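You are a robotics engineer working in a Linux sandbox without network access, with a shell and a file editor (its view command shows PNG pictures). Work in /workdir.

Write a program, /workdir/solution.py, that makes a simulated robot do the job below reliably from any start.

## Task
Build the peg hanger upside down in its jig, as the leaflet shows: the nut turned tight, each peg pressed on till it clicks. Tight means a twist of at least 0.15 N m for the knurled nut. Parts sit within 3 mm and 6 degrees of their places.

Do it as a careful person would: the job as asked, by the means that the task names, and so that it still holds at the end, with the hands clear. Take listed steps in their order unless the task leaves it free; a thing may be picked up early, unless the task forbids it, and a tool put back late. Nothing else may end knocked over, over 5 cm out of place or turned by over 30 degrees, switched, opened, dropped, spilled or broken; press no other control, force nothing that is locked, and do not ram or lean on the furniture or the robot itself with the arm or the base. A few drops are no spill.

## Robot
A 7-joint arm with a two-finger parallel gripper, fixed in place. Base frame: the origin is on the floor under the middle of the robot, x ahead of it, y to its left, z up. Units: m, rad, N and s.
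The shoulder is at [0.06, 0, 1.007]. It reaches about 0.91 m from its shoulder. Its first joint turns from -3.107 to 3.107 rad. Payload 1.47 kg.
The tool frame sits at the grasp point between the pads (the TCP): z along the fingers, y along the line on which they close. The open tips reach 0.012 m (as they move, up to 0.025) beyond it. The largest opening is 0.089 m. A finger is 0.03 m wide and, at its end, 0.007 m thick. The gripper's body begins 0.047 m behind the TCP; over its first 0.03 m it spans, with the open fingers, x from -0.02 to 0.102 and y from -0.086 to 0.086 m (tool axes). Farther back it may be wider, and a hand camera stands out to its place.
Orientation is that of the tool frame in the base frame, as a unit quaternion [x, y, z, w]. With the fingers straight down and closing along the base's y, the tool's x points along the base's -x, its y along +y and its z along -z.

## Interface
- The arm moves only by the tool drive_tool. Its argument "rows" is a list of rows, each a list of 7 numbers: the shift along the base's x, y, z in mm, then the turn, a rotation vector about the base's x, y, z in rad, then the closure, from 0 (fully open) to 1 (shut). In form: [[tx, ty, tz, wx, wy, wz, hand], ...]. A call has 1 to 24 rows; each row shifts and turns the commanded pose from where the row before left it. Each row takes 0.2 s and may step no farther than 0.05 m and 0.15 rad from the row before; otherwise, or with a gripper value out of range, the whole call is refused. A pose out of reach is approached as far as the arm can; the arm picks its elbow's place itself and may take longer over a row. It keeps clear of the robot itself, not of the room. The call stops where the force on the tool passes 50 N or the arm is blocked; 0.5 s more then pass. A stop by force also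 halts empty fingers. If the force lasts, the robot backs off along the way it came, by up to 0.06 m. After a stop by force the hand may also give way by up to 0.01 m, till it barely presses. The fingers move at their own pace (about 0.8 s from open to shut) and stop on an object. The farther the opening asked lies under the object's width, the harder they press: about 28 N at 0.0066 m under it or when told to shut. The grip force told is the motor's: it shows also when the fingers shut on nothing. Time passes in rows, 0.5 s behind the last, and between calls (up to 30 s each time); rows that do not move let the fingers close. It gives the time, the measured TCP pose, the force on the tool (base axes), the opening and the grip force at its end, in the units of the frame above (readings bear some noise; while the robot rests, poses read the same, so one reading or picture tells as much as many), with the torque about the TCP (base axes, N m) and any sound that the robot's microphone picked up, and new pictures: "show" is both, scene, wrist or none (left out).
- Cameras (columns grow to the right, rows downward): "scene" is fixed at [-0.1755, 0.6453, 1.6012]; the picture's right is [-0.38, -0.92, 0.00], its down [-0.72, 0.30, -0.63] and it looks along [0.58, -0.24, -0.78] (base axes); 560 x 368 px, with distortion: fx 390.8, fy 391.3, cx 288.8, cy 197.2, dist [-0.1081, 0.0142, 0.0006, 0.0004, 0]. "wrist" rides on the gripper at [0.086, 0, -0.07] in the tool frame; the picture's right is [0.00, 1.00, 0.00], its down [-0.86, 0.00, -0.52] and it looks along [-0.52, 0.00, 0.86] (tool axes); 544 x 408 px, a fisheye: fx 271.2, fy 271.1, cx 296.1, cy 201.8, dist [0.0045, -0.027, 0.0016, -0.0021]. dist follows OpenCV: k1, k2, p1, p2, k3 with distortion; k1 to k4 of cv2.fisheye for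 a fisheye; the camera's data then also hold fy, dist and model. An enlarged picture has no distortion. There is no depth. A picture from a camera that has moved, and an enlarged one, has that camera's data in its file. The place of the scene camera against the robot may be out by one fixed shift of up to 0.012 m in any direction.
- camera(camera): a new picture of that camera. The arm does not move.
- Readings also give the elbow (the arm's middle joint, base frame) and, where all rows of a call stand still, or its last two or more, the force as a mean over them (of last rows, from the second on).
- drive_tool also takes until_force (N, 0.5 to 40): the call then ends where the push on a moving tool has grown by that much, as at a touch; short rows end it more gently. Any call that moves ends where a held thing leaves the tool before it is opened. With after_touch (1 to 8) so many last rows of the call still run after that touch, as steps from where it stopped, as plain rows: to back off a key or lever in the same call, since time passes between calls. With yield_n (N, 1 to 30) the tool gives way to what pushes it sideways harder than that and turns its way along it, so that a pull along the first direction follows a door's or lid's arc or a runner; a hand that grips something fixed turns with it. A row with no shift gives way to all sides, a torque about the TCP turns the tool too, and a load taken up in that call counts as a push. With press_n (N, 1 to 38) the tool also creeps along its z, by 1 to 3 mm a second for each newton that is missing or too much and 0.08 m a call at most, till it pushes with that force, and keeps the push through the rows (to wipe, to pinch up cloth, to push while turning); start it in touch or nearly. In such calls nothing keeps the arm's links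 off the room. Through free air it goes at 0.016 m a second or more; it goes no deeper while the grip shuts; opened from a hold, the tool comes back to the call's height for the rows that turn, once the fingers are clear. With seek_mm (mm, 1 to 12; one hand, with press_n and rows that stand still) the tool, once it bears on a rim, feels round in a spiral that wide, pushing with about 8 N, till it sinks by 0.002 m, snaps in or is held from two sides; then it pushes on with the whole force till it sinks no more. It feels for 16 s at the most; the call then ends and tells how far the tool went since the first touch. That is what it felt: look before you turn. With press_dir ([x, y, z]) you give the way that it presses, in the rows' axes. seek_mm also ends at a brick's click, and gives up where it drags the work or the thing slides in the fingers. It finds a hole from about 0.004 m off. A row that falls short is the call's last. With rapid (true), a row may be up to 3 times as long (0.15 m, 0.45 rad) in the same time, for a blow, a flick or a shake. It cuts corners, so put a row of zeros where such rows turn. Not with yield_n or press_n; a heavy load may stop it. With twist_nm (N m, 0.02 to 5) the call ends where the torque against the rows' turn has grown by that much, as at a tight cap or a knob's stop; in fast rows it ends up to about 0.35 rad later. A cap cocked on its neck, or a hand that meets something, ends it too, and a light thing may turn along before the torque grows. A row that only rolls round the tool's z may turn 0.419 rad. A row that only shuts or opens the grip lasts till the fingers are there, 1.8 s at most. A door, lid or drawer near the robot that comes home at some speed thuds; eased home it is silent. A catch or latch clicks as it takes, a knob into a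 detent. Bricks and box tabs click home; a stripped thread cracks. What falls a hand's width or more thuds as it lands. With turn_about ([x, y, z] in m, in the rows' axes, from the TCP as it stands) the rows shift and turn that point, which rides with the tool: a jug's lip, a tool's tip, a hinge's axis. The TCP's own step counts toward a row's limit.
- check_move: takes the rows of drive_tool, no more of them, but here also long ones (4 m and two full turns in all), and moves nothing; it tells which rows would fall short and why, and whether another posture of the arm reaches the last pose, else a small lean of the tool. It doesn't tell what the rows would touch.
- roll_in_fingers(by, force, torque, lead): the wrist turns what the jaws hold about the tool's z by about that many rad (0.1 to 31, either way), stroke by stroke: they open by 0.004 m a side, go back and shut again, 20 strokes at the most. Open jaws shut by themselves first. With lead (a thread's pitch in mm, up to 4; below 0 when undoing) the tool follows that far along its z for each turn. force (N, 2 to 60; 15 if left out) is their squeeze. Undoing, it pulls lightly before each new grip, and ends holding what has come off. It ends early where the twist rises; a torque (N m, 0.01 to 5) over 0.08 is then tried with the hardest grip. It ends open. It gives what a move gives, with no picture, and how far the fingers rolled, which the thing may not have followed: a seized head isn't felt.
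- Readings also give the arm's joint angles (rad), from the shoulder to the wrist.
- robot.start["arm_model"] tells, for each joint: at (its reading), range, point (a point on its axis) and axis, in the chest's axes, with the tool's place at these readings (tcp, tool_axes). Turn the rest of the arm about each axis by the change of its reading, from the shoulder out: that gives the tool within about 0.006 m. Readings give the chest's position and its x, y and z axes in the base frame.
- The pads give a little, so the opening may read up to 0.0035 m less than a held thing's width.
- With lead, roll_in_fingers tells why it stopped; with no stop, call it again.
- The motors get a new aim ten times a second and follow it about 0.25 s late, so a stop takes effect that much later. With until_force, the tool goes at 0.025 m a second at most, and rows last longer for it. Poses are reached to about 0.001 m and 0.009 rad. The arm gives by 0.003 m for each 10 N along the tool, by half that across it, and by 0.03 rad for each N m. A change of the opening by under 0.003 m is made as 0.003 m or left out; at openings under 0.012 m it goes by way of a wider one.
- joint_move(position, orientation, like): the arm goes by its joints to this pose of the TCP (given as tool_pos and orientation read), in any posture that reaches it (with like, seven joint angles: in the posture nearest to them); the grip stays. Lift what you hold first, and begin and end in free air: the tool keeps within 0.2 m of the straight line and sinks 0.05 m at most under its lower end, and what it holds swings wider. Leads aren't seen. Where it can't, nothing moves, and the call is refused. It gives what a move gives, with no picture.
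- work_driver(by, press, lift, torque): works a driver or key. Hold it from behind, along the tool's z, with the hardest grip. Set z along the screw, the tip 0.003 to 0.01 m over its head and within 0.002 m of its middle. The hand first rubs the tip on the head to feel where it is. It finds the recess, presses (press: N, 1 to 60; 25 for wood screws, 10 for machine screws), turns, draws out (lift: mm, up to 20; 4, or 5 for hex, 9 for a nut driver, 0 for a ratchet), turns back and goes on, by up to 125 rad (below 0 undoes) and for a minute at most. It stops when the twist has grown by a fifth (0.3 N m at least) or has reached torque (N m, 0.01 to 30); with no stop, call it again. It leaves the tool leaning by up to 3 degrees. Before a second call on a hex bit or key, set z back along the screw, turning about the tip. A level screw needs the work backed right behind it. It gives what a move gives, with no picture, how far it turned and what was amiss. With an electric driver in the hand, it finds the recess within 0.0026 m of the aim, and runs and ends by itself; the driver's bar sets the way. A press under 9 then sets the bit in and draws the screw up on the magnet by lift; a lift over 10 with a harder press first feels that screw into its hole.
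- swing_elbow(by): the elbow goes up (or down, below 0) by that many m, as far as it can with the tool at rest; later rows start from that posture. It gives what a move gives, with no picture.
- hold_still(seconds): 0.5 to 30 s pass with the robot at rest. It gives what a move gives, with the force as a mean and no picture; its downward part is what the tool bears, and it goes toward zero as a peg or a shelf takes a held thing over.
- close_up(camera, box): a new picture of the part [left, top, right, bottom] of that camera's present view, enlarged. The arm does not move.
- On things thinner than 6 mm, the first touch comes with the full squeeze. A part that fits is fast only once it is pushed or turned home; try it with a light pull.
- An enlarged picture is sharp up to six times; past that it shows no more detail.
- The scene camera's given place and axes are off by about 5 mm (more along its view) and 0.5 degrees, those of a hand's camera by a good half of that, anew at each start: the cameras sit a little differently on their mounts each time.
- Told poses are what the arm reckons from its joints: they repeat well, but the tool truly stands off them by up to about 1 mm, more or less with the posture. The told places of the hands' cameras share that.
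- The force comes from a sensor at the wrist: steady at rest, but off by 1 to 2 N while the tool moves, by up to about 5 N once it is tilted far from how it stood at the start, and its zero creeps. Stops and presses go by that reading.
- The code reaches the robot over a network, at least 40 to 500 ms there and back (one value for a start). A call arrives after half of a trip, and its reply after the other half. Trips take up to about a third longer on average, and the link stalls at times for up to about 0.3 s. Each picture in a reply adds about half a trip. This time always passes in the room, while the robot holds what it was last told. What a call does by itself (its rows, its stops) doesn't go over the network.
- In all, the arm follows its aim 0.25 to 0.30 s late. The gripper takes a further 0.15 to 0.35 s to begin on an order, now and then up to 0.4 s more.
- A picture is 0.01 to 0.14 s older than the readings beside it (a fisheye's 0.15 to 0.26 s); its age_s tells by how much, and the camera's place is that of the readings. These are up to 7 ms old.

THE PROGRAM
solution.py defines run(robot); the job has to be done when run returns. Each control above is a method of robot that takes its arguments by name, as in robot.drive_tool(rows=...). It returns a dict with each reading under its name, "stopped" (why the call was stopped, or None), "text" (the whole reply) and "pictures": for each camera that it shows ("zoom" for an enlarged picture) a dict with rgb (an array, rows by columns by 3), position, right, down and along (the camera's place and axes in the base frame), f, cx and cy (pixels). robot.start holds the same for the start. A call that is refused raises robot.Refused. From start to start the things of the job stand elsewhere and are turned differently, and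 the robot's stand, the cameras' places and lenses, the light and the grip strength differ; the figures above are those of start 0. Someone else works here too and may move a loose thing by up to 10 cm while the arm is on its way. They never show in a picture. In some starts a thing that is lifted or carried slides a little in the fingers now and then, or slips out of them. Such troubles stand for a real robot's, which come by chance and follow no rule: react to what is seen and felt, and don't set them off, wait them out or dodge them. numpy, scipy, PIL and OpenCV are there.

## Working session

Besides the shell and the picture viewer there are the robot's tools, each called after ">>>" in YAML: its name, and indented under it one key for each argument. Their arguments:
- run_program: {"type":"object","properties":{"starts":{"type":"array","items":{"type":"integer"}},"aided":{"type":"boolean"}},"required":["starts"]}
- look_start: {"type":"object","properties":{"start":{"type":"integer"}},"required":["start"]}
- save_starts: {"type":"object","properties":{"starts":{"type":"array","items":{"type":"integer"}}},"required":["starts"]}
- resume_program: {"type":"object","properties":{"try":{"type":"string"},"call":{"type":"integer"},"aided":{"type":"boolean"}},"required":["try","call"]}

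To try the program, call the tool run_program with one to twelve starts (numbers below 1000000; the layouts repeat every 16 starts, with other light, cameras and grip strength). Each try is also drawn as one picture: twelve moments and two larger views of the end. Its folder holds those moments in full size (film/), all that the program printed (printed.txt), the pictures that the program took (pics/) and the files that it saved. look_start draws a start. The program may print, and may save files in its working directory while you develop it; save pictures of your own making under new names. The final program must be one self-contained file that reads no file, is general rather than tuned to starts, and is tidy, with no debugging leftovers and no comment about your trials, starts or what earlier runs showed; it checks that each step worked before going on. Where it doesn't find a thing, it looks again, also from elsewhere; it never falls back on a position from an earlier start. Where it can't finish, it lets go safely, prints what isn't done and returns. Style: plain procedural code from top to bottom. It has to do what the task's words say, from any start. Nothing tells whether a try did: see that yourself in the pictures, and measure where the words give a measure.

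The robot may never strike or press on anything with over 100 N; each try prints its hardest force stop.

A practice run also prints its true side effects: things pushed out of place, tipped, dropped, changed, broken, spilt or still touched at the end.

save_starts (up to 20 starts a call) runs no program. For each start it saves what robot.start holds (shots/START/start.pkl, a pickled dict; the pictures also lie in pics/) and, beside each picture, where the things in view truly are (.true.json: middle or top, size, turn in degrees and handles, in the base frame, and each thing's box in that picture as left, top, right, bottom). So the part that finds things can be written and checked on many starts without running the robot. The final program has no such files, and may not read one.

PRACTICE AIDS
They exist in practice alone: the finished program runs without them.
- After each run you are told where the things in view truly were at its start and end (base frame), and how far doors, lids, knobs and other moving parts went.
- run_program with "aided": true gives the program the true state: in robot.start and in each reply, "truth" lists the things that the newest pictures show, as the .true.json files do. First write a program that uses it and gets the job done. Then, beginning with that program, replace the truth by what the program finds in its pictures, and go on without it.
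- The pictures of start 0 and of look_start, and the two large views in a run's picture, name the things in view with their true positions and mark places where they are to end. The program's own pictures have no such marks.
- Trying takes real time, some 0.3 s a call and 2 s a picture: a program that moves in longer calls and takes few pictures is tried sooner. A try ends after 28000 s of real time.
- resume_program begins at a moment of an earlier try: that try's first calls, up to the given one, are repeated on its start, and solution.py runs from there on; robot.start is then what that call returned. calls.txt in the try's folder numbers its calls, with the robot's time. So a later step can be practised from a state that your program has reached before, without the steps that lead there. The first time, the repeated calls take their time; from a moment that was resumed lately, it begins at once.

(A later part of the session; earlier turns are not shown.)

View /workdir/runs/003_start5/film.png

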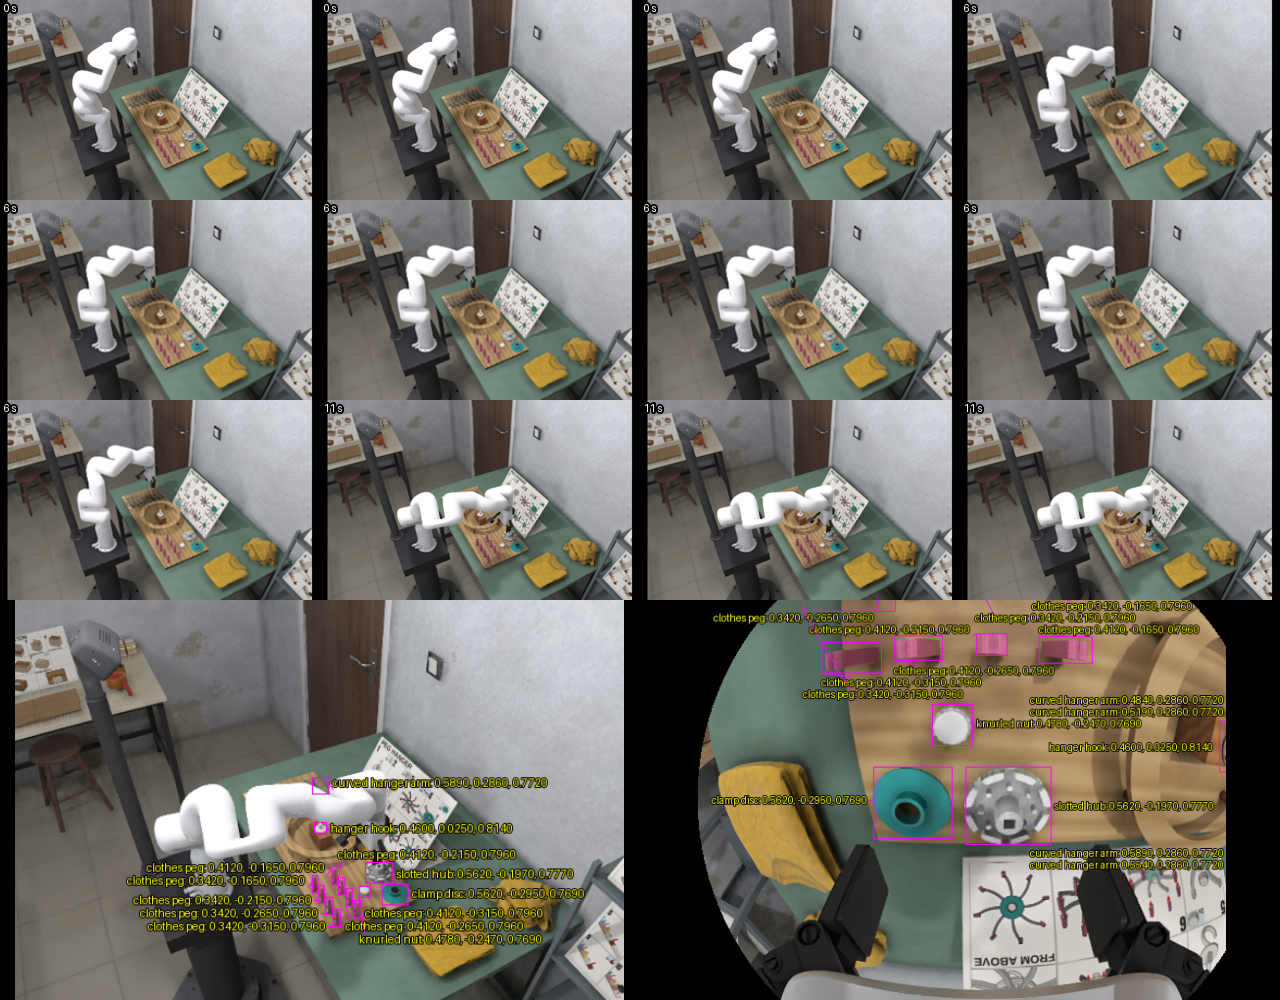

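```bash
cd /workdir; python3 -c "
from PIL import Image
W=Image.new('RGB',(544*3,408*2+136))
for i,n in enumerate(['002_wrist','005_wrist','008_wrist','010_wrist','012_wrist','003_zoom']):
    W.paste(Image.open(f'runs/003_start5/pics/{n}.png').rotate(180),((i%3)*544,(i//3)*408))
W.save('pics/a.png')
"
```

```text
(no output)
```

View /workdir/pics/a.png

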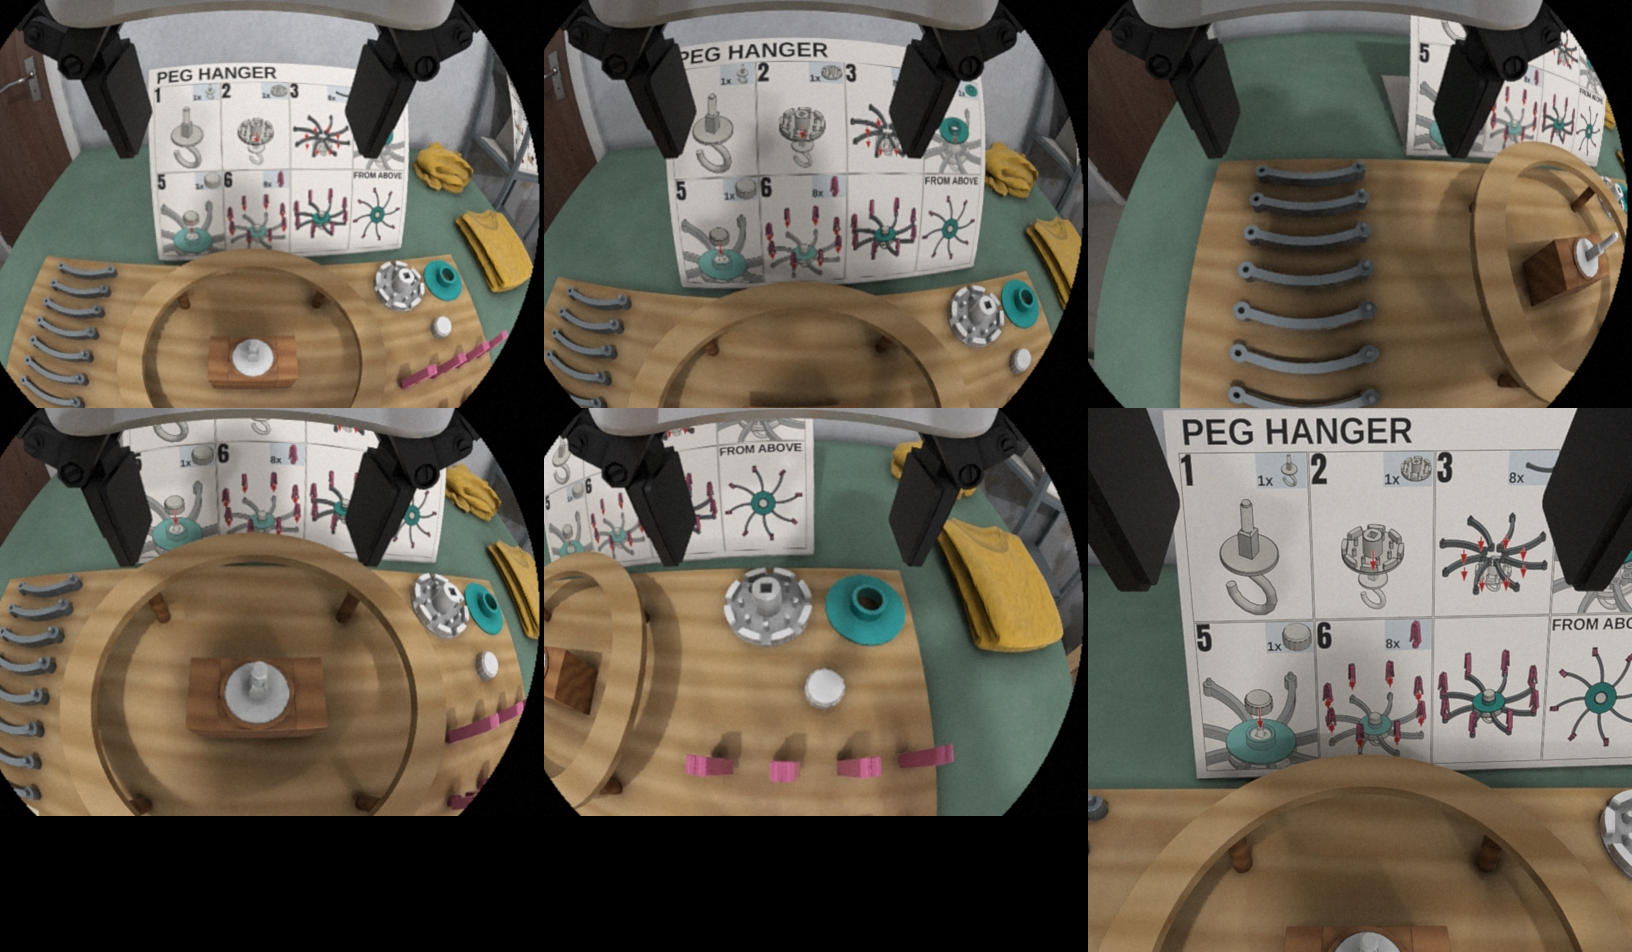

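```bash
cd /workdir; mkdir -p dev; cat > dev/lib0.py <<'EOF'
import numpy as np, cv2, pickle
from scipy.spatial.transform import Rotation as Rot

def down(yaw, pitch=0.0):
    return Rot.from_euler('z', yaw) * Rot.from_euler('y', pitch) * Rot.from_quat([0, 1, 0, 0])

def go(robot, cur, p, R, hand=0.0, **kw):
    p0 = np.array(cur['tool_pos']); R0 = Rot.from_quat(cur['orientation'])
    d = (np.array(p) - p0) * 1000; w = (R * R0.inv()).as_rotvec()
    n = int(max(1, np.ceil(np.linalg.norm(d) / 40), np.ceil(np.linalg.norm(w) / 0.14)))
    rows = [[*(d / n), *(w / n), hand]] * n + [[0,0,0,0,0,0,hand]]
    for i in range(0, n+1, 24):
        cur = robot.drive_tool(rows=[list(map(float, r)) for r in rows[i:i + 24]], **kw)
    return cur

def project(cam, P):
    P = np.atleast_2d(P) - cam['position']
    c = np.stack([P @ cam['right'], P @ cam['down'], P @ cam['along']], 1)
    fy = cam.get('fy', cam['f'])
    if cam.get('model') == 'fisheye':
        r = np.hypot(c[:, 0], c[:, 1]) + 1e-12
        t = np.arctan2(r, c[:, 2]); k = cam['dist']
        td = t * (1 + k[0] * t**2 + k[1] * t**4 + k[2] * t**6 + k[3] * t**8)
        x, y = c[:, 0] / r * td, c[:, 1] / r * td
    else:
        x, y = c[:, 0] / c[:, 2], c[:, 1] / c[:, 2]
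    return np.stack([cam['f'] * x + cam['cx'], fy * y + cam['cy']], 1)

def wristcam(robot, cur):
    s = robot.start; c = s['pictures']['wrist']
    R0 = Rot.from_quat(s['orientation']); R = Rot.from_quat(cur['orientation']) * R0.inv()
    o = dict(c)
    o['position'] = R.apply(c['position'] - np.array(s['tool_pos'])) + cur['tool_pos']
    for k in ('right', 'down', 'along'): o[k] = R.apply(c[k])
    return o

def zoom(robot, cur, P, rad):
    cam = wristcam(robot, cur)
    u, v = project(cam, np.array(P, float))[0]
    h = max(20, cam['f'] * rad / np.linalg.norm(np.array(P) - cam['position']))
    r = robot.close_up(camera='wrist', box=[int(max(0,u - h)), int(max(0,v - h)), int(min(543,u + h)), int(min(407,v + h))])
    print(P, (u,v,h), r['text'], r['pictures']['zoom']['f'], r['pictures']['zoom']['rgb'].shape)
    return r
EOF
cat dev/lib0.py - > solution.py <<'EOF'

def run(robot):
    cur = robot.start
    cur = go(robot, cur, [0.48, 0.03, 1.05], down(0, -0.3))
    for y in (0.13, -0.1):
        cur = go(robot, cur, [0.56, y, 1.03], down(0, -0.45))
        robot.camera(camera='wrist')
        for b in ([200,80,300,180],[290,80,390,180],[200,180,300,290],[290,180,390,290]):
            r = robot.close_up(camera='wrist', box=b); print(r['text'], r['pictures']['zoom']['f'])
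    # parts
    cur = go(robot, cur, [0.50, 0.0, 0.95], down(0))
    cur = go(robot, cur, [0.562, -0.197, 0.84], down(0))
    zoom(robot, cur, [0.562, -0.197, 0.777], 0.05)
    cur = go(robot, cur, [0.60, -0.197, 0.84], down(0, 0.3))
    zoom(robot, cur, [0.562, -0.197, 0.777], 0.05)
    cur = go(robot, cur, [0.562, -0.295, 0.84], down(0))
    zoom(robot, cur, [0.562, -0.295, 0.777], 0.05)
    cur = go(robot, cur, [0.52, -0.247, 0.88], down(0))
    zoom(robot, cur, [0.478, -0.247, 0.769], 0.03)
    cur = go(robot, cur, [0.412, -0.215, 0.87], down(0))
    zoom(robot, cur, [0.412, -0.215, 0.80], 0.04)
    cur = go(robot, cur, [0.412, -0.215, 0.87], down(0, -0.5))
    zoom(robot, cur, [0.412, -0.215, 0.80], 0.04)
    cur = go(robot, cur, [0.46, -0.215, 0.95], down(0))
    cur = go(robot, cur, [0.46, 0.025, 0.95], down(0))
    cur = go(robot, cur, [0.46, 0.025, 0.90], down(0, -0.3))
    zoom(robot, cur, [0.46, 0.025, 0.83], 0.04)
    cur = go(robot, cur, [0.46, 0.025, 0.95], down(0))
    cur = go(robot, cur, [0.46, 0.286, 0.95], down(0))
    cur = go(robot, cur, [0.46, 0.286, 0.83], down(0,-0.3))
    zoom(robot, cur, [0.414, 0.286, 0.77], 0.06)
    zoom(robot, cur, [0.414, 0.336, 0.77], 0.025)
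    zoom(robot, cur, [0.414, 0.236, 0.77], 0.025)
    print(cur['text'])
EOF
```

```text
(no output)
```

>>> run_program:
  starts: [5]

```text
start 5: the program ran to its end; ended at 35 s after 36 calls; force stops 0; side effects: none; picture: runs/004_start5/film.png
truly, at the start (base frame, m): slotted hub middle [0.562, -0.197, 0.777], turned -90.0 degrees; curved hanger arm middle [0.589, 0.286, 0.772], turned -103.0 degrees; curved hanger arm middle [0.554, 0.286, 0.772], turned -103.0 degrees; curved hanger arm middle [0.519, 0.286, 0.772], turned -103.0 degrees; curved hanger arm middle [0.484, 0.286, 0.772], turned -103.0 degrees; curved hanger arm middle [0.449, 0.286, 0.772], turned -103.0 degrees; curved hanger arm middle [0.414, 0.286, 0.772], turned -103.0 degrees; curved hanger arm middle [0.379, 0.286, 0.772], turned -103.0 degrees; curved hanger arm middle [0.344, 0.286, 0.772], turned -103.0 degrees; clamp disc middle [0.562, -0.295, 0.769], turned -90.0 degrees; clothes peg middle [0.412, -0.165, 0.796], turned -90.0 degrees; clothes peg middle [0.412, -0.215, 0.796], turned -90.0 degrees; clothes peg middle [0.412, -0.265, 0.796], turned -90.0 degrees; clothes peg middle [0.412, -0.315, 0.796], turned -90.0 degrees; clothes peg middle [0.342, -0.165, 0.796], turned -90.0 degrees; clothes peg middle [0.342, -0.215, 0.796], turned -90.0 degrees
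truly, at the end (base frame, m): slotted hub middle [0.562, -0.197, 0.777], turned -90.0 degrees; curved hanger arm middle [0.589, 0.286, 0.772], turned -103.0 degrees; curved hanger arm middle [0.554, 0.286, 0.772], turned -103.0 degrees; curved hanger arm middle [0.519, 0.286, 0.772], turned -103.0 degrees; curved hanger arm middle [0.484, 0.286, 0.772], turned -103.0 degrees; curved hanger arm middle [0.449, 0.286, 0.772], turned -103.0 degrees; curved hanger arm middle [0.414, 0.286, 0.772], turned -103.0 degrees; curved hanger arm middle [0.379, 0.286, 0.772], turned -103.0 degrees; curved hanger arm middle [0.344, 0.286, 0.772], turned -103.0 degrees; clamp disc middle [0.562, -0.295, 0.769], turned -90.0 degrees; clothes peg middle [0.412, -0.165, 0.796], turned -90.0 degrees; clothes peg middle [0.412, -0.215, 0.796], turned -90.0 degrees; clothes peg middle [0.412, -0.265, 0.796], turned -90.0 degrees; clothes peg middle [0.412, -0.315, 0.796], turned -90.0 degrees; clothes peg middle [0.342, -0.165, 0.796], turned -90.0 degrees; clothes peg middle [0.342, -0.215, 0.796], turned -90.0 degrees
 cy of its own 1246.9
4.71 times; it has an f, cx and cy of its own 1277.2
4.72 times; it has an f, cx and cy of its own 1280.1
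4.59 times; it has an f, cx and cy of its own 1244.1
4.60 times; it has an f, cx and cy of its own 1246.9
[0.562, -0.197, 0.777] (np.float64(295.8393164726992), np.float64(212.6583455879498), np.float64(85.5939442117221)) 2.94 times; it has an f, cx and cy of its own 796.8 (544, 544, 3)
[0.562, -0.197, 0.777] (np.float64(293.9080410981305), np.float64(176.6811401082503), np.float64(86.60787058949391)) 2.85 times; it has an f, cx and cy of its own 773.5 (544, 544, 3)
[0.562, -0.295, 0.777] (np.float64(297.21151821840397), np.float64(211.0166207274883), np.float64(85.54671055146859)) 2.94 times; it has an f, cx and cy of its own 798.5 (544, 544, 3)
[0.478, -0.247, 0.769] (np.float64(296.7992928679863), np.float64(121.02230962634506), np.float64(43.761626983918276)) 5.56 times; it has an f, cx and cy of its own 1506.8 (544, 544, 3)
[0.412, -0.215, 0.8] (np.float64(295.2034413718566), np.float64(202.6884084295687), np.float64(66.4280103527654)) 3.92 times; it has an f, cx and cy of its own 1063.5 (544, 544, 3)
[0.412, -0.215, 0.8] (np.float64(296.3605463128669), np.float64(159.0374598587699), np.float64(76.44381572757544)) 3.22 times; it has an f, cx and cy of its own 873.6 (544, 544, 3)
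[0.46, 0.025, 0.83] (np.float64(297.1016396837637), np.float64(176.32697186517805), np.float64(71.66050098802701)) 3.55 times; it has an f, cx and cy of its own 962.6 (544, 544, 3)
[0.414, 0.286, 0.77] (np.float64(295.5386130047441), np.float64(112.68268791495925), np.float64(141.20887704959705)) 1.33 times; it has an f, cx and cy of its own 359.8 (544, 544, 3)
[0.414, 0.336, 0.77] (np.float64(408.42730414184143), np.float64(118.13987499883031), np.float64(53.99032635917153)) 3.47 times; it has an f, cx and cy of its own 942.1 (544, 544, 3)
[0.414, 0.236, 0.77] (np.float64(182.68884281472083), np.float64(117.58702539001465), np.float64(53.95980092204151)) 3.43 times; it has an f, cx and cy of its own 929.4 (544, 544, 3)
time_s: 33.8
tool_pos: [0.4605, 0.2863, 0.8296]
orientation: [-0.002, 0.989, 0.0, 0.149]
ft_force: [-0.1, 0.3, 0.2]
torque: [-0.05, 0.0, 0.0]
grip_width: 0.0888
grasp_force: 0.1
joint angles: [2.737, -0.377, -2.065, 2.29, -0.949, 0.623, -1.765]
elbow: [0.1982, -0.009, 1.27]
joints allow a turn about the tool's z of: [4.887, -1.396]
chest position: [0.0001, 0.0001, 1.0071]
chest axes: [[1.0, 0.0, 0.0], [0.0, 1.0, 0.0], [0.0, 0.0, 1.0]]
```

```bash
cd /workdir; cat > dev/mont.py <<'EOF'
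import sys
from PIL import Image, ImageDraw
out, cols, size, rot = sys.argv[1], int(sys.argv[2]), int(sys.argv[3]), int(sys.argv[4])
fs = sys.argv[5:]
W = Image.new('RGB', (size*cols, size*((len(fs)+cols-1)//cols)))
for i, f in enumerate(fs):
    im = Image.open(f).convert('RGB').rotate(rot)
    s = size/max(im.size); im = im.resize((int(im.size[0]*s), int(im.size[1]*s)), Image.LANCZOS)
    ImageDraw.Draw(im).text((3,3), f.split('/')[-1], fill=(255,255,0))
    W.paste(im, ((i%cols)*size, (i//cols)*size))
W.save(out)
EOF
ls runs/004_start5/pics/*zoom.png; python3 dev/mont.py pics/a.png 4 480 180 $(ls runs/004_start5/pics/*zoom.png | head -8); python3 dev/mont.py pics/b.png 4 480 180 $(ls runs/004_start5/pics/*zoom.png | tail -10)
```

```text
runs/004_start5/pics/004_zoom.png
runs/004_start5/pics/005_zoom.png
runs/004_start5/pics/006_zoom.png
runs/004_start5/pics/007_zoom.png
runs/004_start5/pics/011_zoom.png
runs/004_start5/pics/012_zoom.png
runs/004_start5/pics/013_zoom.png
runs/004_start5/pics/014_zoom.png
runs/004_start5/pics/018_zoom.png
runs/004_start5/pics/020_zoom.png
runs/004_start5/pics/023_zoom.png
runs/004_start5/pics/025_zoom.png
runs/004_start5/pics/027_zoom.png
runs/004_start5/pics/030_zoom.png
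runs/004_start5/pics/035_zoom.png
runs/004_start5/pics/040_zoom.png
runs/004_start5/pics/041_zoom.png
runs/004_start5/pics/042_zoom.png
```

View /workdir/pics/a.png

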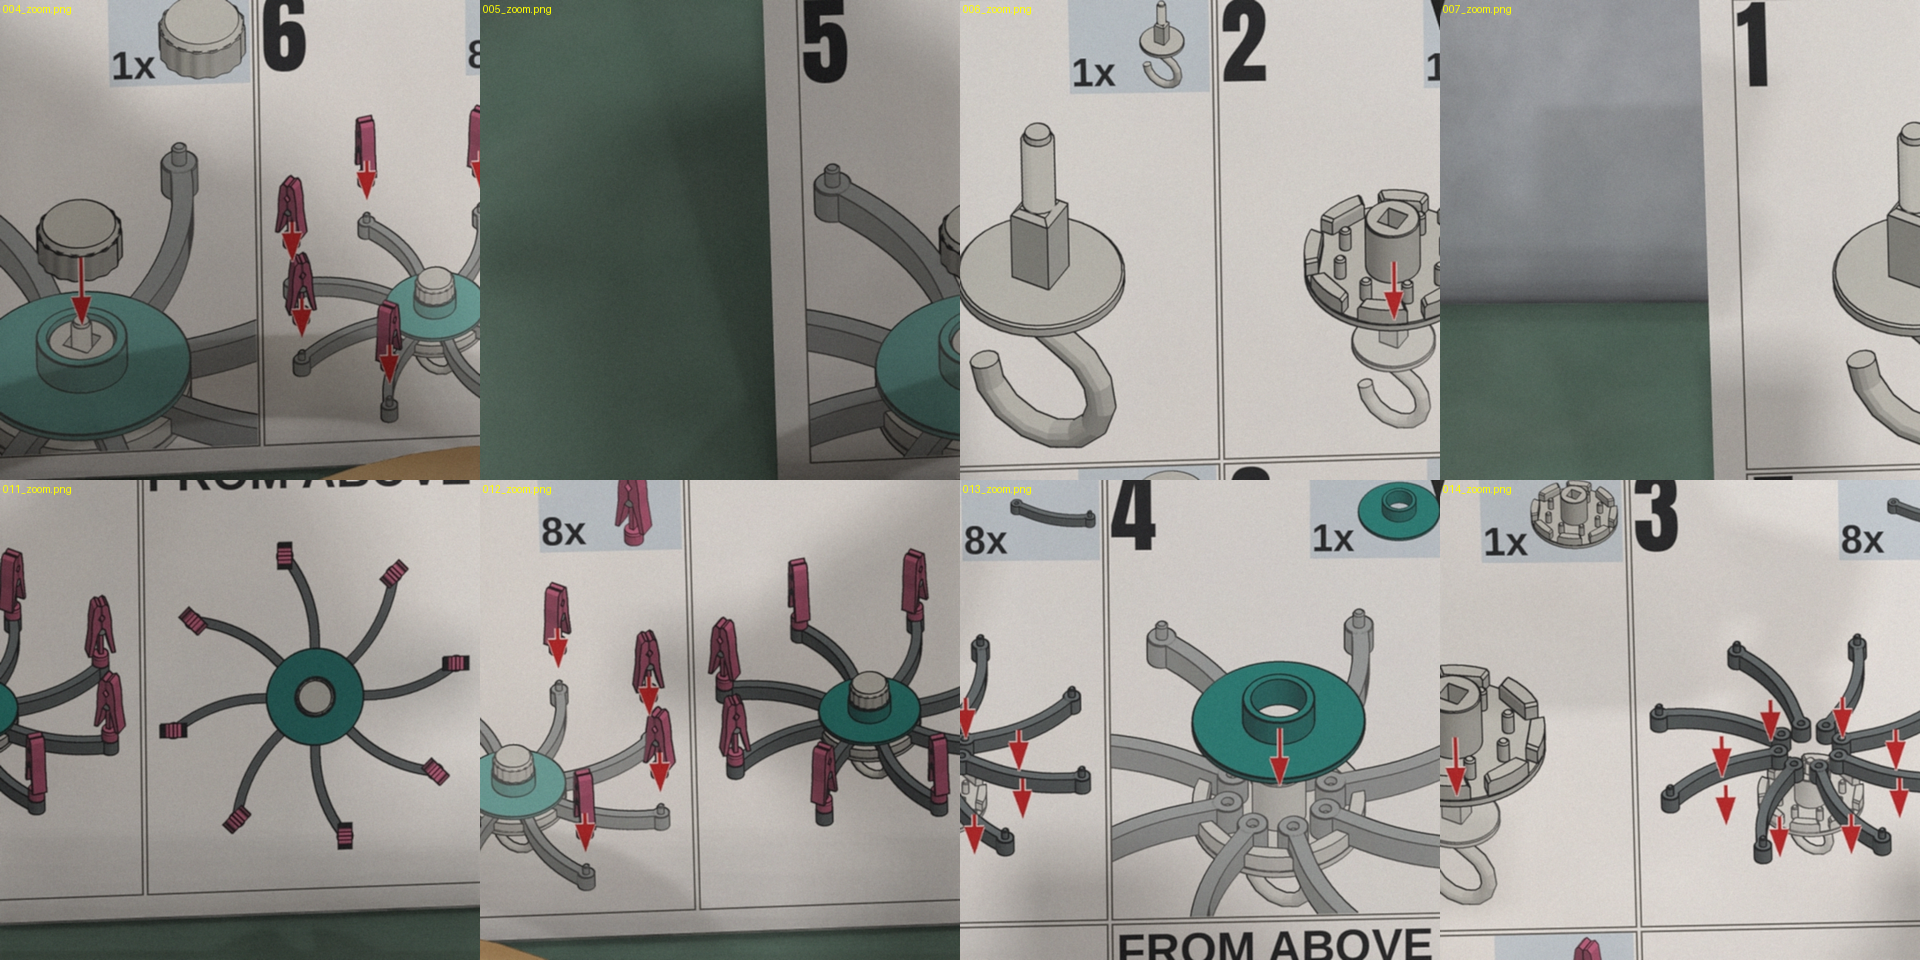

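View /workdir/pics/b.png

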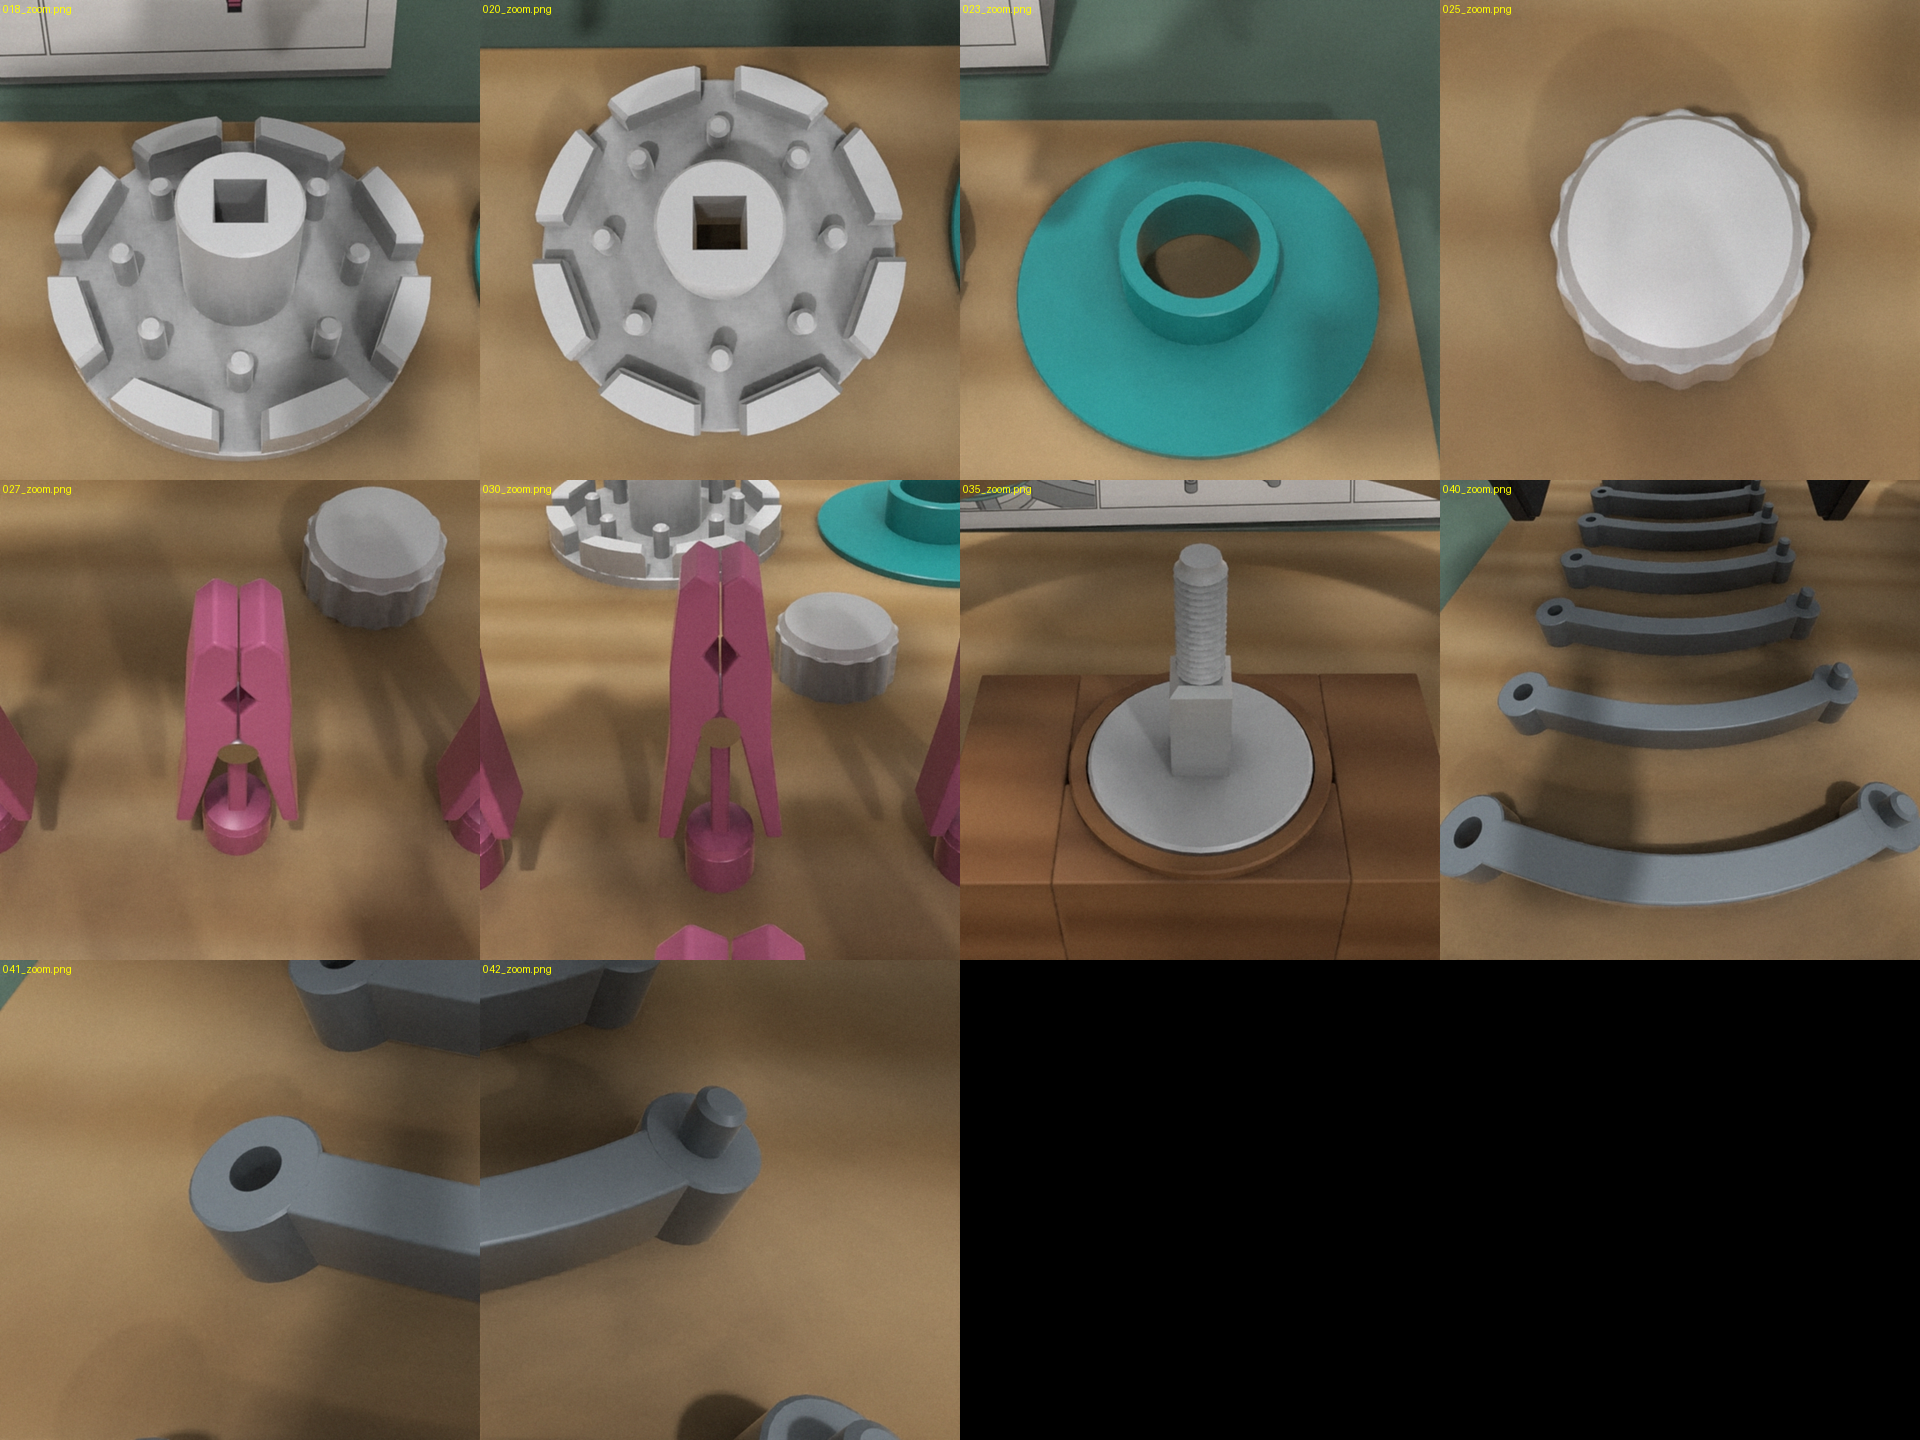

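```bash
cd /workdir; cat dev/lib0.py - > solution.py <<'EOF'

DATA = []
def shot(robot, cur, name, P, rad):
    r = zoom(robot, cur, P, rad)
    DATA.append(dict(name=name, P=P, pic=r['pictures']['zoom'], pos=r['tool_pos'], q=r['orientation'], joints=r['joint angles']))
    return r

def run(robot):
    cur = robot.start
    cur = go(robot, cur, [0.46, 0.025, 1.05], down(-1.0))
    print(robot.start['pictures']['wrist']['position'])
    def around(cur, name, P, rad, z, yaws, pitch=0.0, off=0.0):
        for y in yaws:
            p = np.array([P[0], P[1], z]) + off * np.array([np.cos(y), np.sin(y), 0])
            cur = go(robot, cur, p, down(y, pitch))
            print('err', np.round((np.array(cur['tool_pos']) - p) * 1000, 1), np.round((Rot.from_quat(cur['orientation']) * down(y, pitch).inv()).as_rotvec(), 4), cur['joint angles'])
            shot(robot, cur, name, P, rad)
        return cur
    Y = list(-0.8 - np.arange(4) * np.pi / 2)
    cur = around(cur, 'stem', [0.46, 0.025, 0.835], 0.04, 0.90, Y)
    cur = around(cur, 'stem', [0.46, 0.025, 0.835], 0.04, 0.90, Y[::-1], off=0.06)
    cur = around(cur, 'jig', [0.46, 0.025, 0.82], 0.17, 1.02, Y, off=0.0)
    cur = go(robot, cur, [0.562, -0.197, 1.0], down(Y[-1]))
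    cur = around(cur, 'hub', [0.562, -0.197, 0.777], 0.05, 0.85, Y[::-1])
    cur = around(cur, 'hub', [0.562, -0.197, 0.777], 0.05, 0.89, [-1.6, -3.14, -4.7], off=0.05)
    cur = around(cur, 'disc', [0.562, -0.295, 0.770], 0.05, 0.85, Y[::-1])
    cur = go(robot, cur, [0.50, -0.247, 0.88], down(Y[0]))
    cur = around(cur, 'nut', [0.478, -0.247, 0.770], 0.025, 0.87, Y)
    cur = around(cur, 'peg', [0.412, -0.165, 0.796], 0.04, 0.87, [-5.5, -4.71, -3.14, -1.57])
    cur = around(cur, 'peg', [0.412, -0.165, 0.796], 0.04, 0.88, [-3.14], pitch=-0.5)
    cur = go(robot, cur, [0.412, -0.165, 0.95], down(-3.14))
    cur = go(robot, cur, [0.414, 0.286, 0.95], down(-1.57))
    cur = around(cur, 'arm', [0.414, 0.286, 0.772], 0.06, 0.86, [-0.3, -1.57, -3.14, -4.71])
    cur = around(cur, 'arm', [0.414, 0.286, 0.772], 0.06, 0.86, [-4.71, -3.14, -1.57], off=0.05)
    pickle.dump(DATA, open('data.pkl', 'wb'))
    for d in ([0.3,0,0],[0.3,0,0],[0.3,0,0],[0,0,0],[0,0.5,0],[0,-0.5,0],[0,0,0.5],[0,0,-0.5],[0,0,0],[-1,0,0],[20,0,0],[-20,0,0],[0,0,0]):
        c = robot.drive_tool(rows=[[*d,0,0,0,0]])
        print(d, np.round((np.array(c['tool_pos'])-cur['tool_pos'])*1000,1), c['orientation'], c['time_s'])
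        cur = c
EOF
sed -i 's/^    print(P, (u,v,h).*$//' solution.py
```

```text
(no output)
```

>>> run_program:
  starts: [5]

```text
start 5: the program crashed; ended at 5 s after 3 calls; force stops 0; side effects: none; picture: runs/005_start5/film.png
truly, at the start (base frame, m): slotted hub middle [0.562, -0.197, 0.777], turned -90.0 degrees; curved hanger arm middle [0.589, 0.286, 0.772], turned -103.0 degrees; curved hanger arm middle [0.554, 0.286, 0.772], turned -103.0 degrees; curved hanger arm middle [0.519, 0.286, 0.772], turned -103.0 degrees; curved hanger arm middle [0.484, 0.286, 0.772], turned -103.0 degrees; curved hanger arm middle [0.449, 0.286, 0.772], turned -103.0 degrees; curved hanger arm middle [0.414, 0.286, 0.772], turned -103.0 degrees; curved hanger arm middle [0.379, 0.286, 0.772], turned -103.0 degrees; curved hanger arm middle [0.344, 0.286, 0.772], turned -103.0 degrees; clamp disc middle [0.562, -0.295, 0.769], turned -90.0 degrees; clothes peg middle [0.412, -0.165, 0.796], turned -90.0 degrees; clothes peg middle [0.412, -0.215, 0.796], turned -90.0 degrees; clothes peg middle [0.412, -0.265, 0.796], turned -90.0 degrees; clothes peg middle [0.412, -0.315, 0.796], turned -90.0 degrees; clothes peg middle [0.342, -0.165, 0.796], turned -90.0 degrees; clothes peg middle [0.342, -0.215, 0.796], turned -90.0 degrees
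truly, at the end (base frame, m): slotted hub middle [0.562, -0.197, 0.777], turned -90.0 degrees; curved hanger arm middle [0.589, 0.286, 0.772], turned -103.0 degrees; curved hanger arm middle [0.554, 0.286, 0.772], turned -103.0 degrees; curved hanger arm middle [0.519, 0.286, 0.772], turned -103.0 degrees; curved hanger arm middle [0.484, 0.286, 0.772], turned -103.0 degrees; curved hanger arm middle [0.449, 0.286, 0.772], turned -103.0 degrees; curved hanger arm middle [0.414, 0.286, 0.772], turned -103.0 degrees; curved hanger arm middle [0.379, 0.286, 0.772], turned -103.0 degrees; curved hanger arm middle [0.344, 0.286, 0.772], turned -103.0 degrees; clamp disc middle [0.562, -0.295, 0.769], turned -90.0 degrees; clothes peg middle [0.412, -0.165, 0.796], turned -90.0 degrees; clothes peg middle [0.412, -0.215, 0.796], turned -90.0 degrees; clothes peg middle [0.412, -0.265, 0.796], turned -90.0 degrees; clothes peg middle [0.412, -0.315, 0.796], turned -90.0 degrees; clothes peg middle [0.342, -0.165, 0.796], turned -90.0 degrees; clothes peg middle [0.342, -0.215, 0.796], turned -90.0 degrees
[0.2731 0.2232 1.168 ]
err [ 0.1  0.  -0.3] [-0.0047  0.0042 -0.0011] [0.546, -0.154, -0.473, 2.395, -0.096, 0.892, -2.201]
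Traceback (most recent call last):
  File "solution.py", line 63, in run
    cur = around(cur, 'stem', [0.46, 0.025, 0.835], 0.04, 0.90, Y)
  File "solution.py", line 60, in around
    shot(robot, cur, name, P, rad)
    ~~~~^^^^^^^^^^^^^^^^^^^^^^^^^^
  File "solution.py", line 48, in shot
    DATA.append(dict(name=name, P=P, pic=r['pictures']['zoom'], pos=r['tool_pos'], q=r['orientation'], joints=r['joint angles']))
                                                                    ~^^^^^^^^^^^^
KeyError: 'tool_pos'
```

```bash
cd /workdir; sed -i "s/pos=r\['tool_pos'\], q=r\['orientation'\], joints=r\['joint angles'\]/pos=cur['tool_pos'], q=cur['orientation'], joints=cur['joint angles']/" solution.py
```

```text
(no output)
```

>>> run_program:
  starts: [5]
  aided: true

```text
start 5: the program ran to its end; ended at 148 s after 96 calls; force stops 0; side effects: none; picture: runs/006_start5/film.png
truly, at the start (base frame, m): slotted hub middle [0.562, -0.197, 0.777], turned -90.0 degrees; curved hanger arm middle [0.589, 0.286, 0.772], turned -103.0 degrees; curved hanger arm middle [0.554, 0.286, 0.772], turned -103.0 degrees; curved hanger arm middle [0.519, 0.286, 0.772], turned -103.0 degrees; curved hanger arm middle [0.484, 0.286, 0.772], turned -103.0 degrees; curved hanger arm middle [0.449, 0.286, 0.772], turned -103.0 degrees; curved hanger arm middle [0.414, 0.286, 0.772], turned -103.0 degrees; curved hanger arm middle [0.379, 0.286, 0.772], turned -103.0 degrees; curved hanger arm middle [0.344, 0.286, 0.772], turned -103.0 degrees; clamp disc middle [0.562, -0.295, 0.769], turned -90.0 degrees; clothes peg middle [0.412, -0.165, 0.796], turned -90.0 degrees; clothes peg middle [0.412, -0.215, 0.796], turned -90.0 degrees; clothes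 peg middle [0.412, -0.265, 0.796], turned -90.0 degrees; clothes peg middle [0.412, -0.315, 0.796], turned -90.0 degrees; clothes peg middle [0.342, -0.165, 0.796], turned -90.0 degrees; clothes peg middle [0.342, -0.215, 0.796], turned -90.0 degrees
truly, at the end (base frame, m): slotted hub middle [0.562, -0.197, 0.777], turned -90.0 degrees; curved hanger arm middle [0.589, 0.286, 0.772], turned -103.0 degrees; curved hanger arm middle [0.554, 0.286, 0.772], turned -103.0 degrees; curved hanger arm middle [0.519, 0.286, 0.772], turned -103.0 degrees; curved hanger arm middle [0.484, 0.286, 0.772], turned -103.0 degrees; curved hanger arm middle [0.449, 0.286, 0.772], turned -103.0 degrees; curved hanger arm middle [0.414, 0.286, 0.772], turned -103.0 degrees; curved hanger arm middle [0.379, 0.286, 0.772], turned -103.0 degrees; curved hanger arm middle [0.344, 0.286, 0.772], turned -103.0 degrees; clamp disc middle [0.562, -0.295, 0.769], turned -90.0 degrees; clothes peg middle [0.412, -0.165, 0.796], turned -90.0 degrees; clothes peg middle [0.412, -0.215, 0.796], turned -90.0 degrees; clothes peg middle [0.412, -0.265, 0.796], turned -90.0 degrees; clothes peg middle [0.412, -0.315, 0.796], turned -90.0 degrees; clothes peg middle [0.342, -0.165, 0.796], turned -90.0 degrees; clothes peg middle [0.342, -0.215, 0.796], turned -90.0 degrees
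 0.384, 1.714, -0.232, 0.946, -1.157]
err [0.7 0.3 0.5] [-0.0034 -0.0029 -0.0011] [-1.087, 0.602, 0.675, 1.702, -0.438, 0.99, -2.594]
err [ 0.1 -0.4  0.4] [0.     0.     0.0052] [-1.3, 0.246, 0.798, 2.117, -0.23, 0.864, -2.712]
err [ 0.3 -0.1  0.1] [ 0.0034 -0.003  -0.002 ] [-1.124, 0.209, 0.611, 2.122, -0.157, 0.852, -1.189]
err [ 0.3 -0.4  0.1] [-0.0034 -0.0029  0.0052] [-0.92, 0.187, 0.4, 2.126, -0.099, 0.843, 0.335]
err [ 0.  -0.3  0.3] [ 0.0019  0.0008 -0.002 ] [-0.81, 0.18, 0.284, 2.122, -0.065, 0.848, 1.887]
err [ 0.  -0.2  0.5] [ 0.0008 -0.0018  0.0009] [-0.759, -0.131, 0.319, 2.48, 0.061, 0.785, 1.873]
err [ 0.1 -0.1 -0.8] [0.0014 0.0014 0.0033] [-0.689, -0.124, 0.25, 2.478, 0.045, 0.787, 1.093]
err [0.  0.  0.4] [ 0.004   0.002  -0.0036] [-0.559, -0.124, 0.119, 2.478, 0.024, 0.791, -0.456]
err [ 0.  -0.3  0.6] [ 0.0042 -0.0014 -0.0008] [-0.428, -0.126, -0.012, 2.48, 0.005, 0.787, -2.014]
err [ 0.  -0.1  0.4] [-0.0019 -0.0008 -0.0011] [-0.494, 0.216, 0.161, 2.021, -0.194, 1.388, -0.244]
err [ 0.5  0.2 -0.8] [-0.0026 -0.0037 -0.001 ] [0.119, 0.12, 0.569, 2.251, -0.098, 0.791, -2.089]
err [-0.8 -0.1  0.8] [ 0.0042 -0.0014 -0.0022] [0.204, 0.106, 0.48, 2.258, -0.065, 0.785, -0.841]
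err [ 1.  -0.1  0. ] [0.004  0.     0.0044] [0.302, 0.108, 0.379, 2.253, -0.051, 0.785, 0.707]
err [-0.3  0.4 -0.2] [-0.0014  0.0042 -0.0038] [0.403, 0.106, 0.281, 2.248, -0.038, 0.796, 2.281]
err [ 0.   0.3 -0.1] [ 0.0014 -0.0042  0.0004] [0.466, 0.204, 0.305, 2.129, -0.087, 0.815, 2.395]
err [-1.  -0.8 -0.1] [-0.002  -0.004  -0.0016] [0.365, -0.019, 0.391, 2.398, 0.005, 0.761, 0.752]
err [ 0.6  0.1 -0.3] [ 0.     -0.0028  0.002 ] [0.288, 0.014, 0.302, 2.361, -0.007, 0.766, -0.981]
[0.3, 0, 0] [ 0.2 -0.1  0.5] [0.707, 0.708, 0.001, 0.001] 136.7
[0.3, 0, 0] [ 1.  -0.4  0.2] [0.707, 0.708, 0.001, 0.001] 137.6
[0.3, 0, 0] [ 0.   0.1 -0.1] [0.707, 0.708, 0.001, 0.001] 138.5
[0, 0, 0] [0. 0. 0.] [0.707, 0.708, 0.001, 0.001] 139.5
[0, 0.5, 0] [0.4 1.1 0. ] [0.707, 0.708, 0.001, 0.001] 140.4
[0, -0.5, 0] [-0.4 -1.3  0. ] [0.707, 0.708, 0.001, 0.001] 141.3
[0, 0, 0.5] [ 0.   0.1 -0.1] [0.707, 0.708, 0.001, 0.001] 142.3
[0, 0, -0.5] [0. 0. 0.] [0.707, 0.708, 0.001, 0.001] 143.2
[0, 0, 0] [0. 0. 0.] [0.707, 0.708, 0.001, 0.001] 144.2
[-1, 0, 0] [-1.1  0.7  0.1] [0.707, 0.708, 0.001, 0.001] 145.1
[20, 0, 0] [20.6 -0.6 -0.3] [0.707, 0.708, 0.001, 0.001] 146.0
[-20, 0, 0] [-20.7   0.2   0. ] [0.707, 0.708, 0.001, 0.001] 147.0
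[0, 0, 0] [0.2 0.1 0. ] [0.707, 0.708, 0.001, 0.001] 147.9
```

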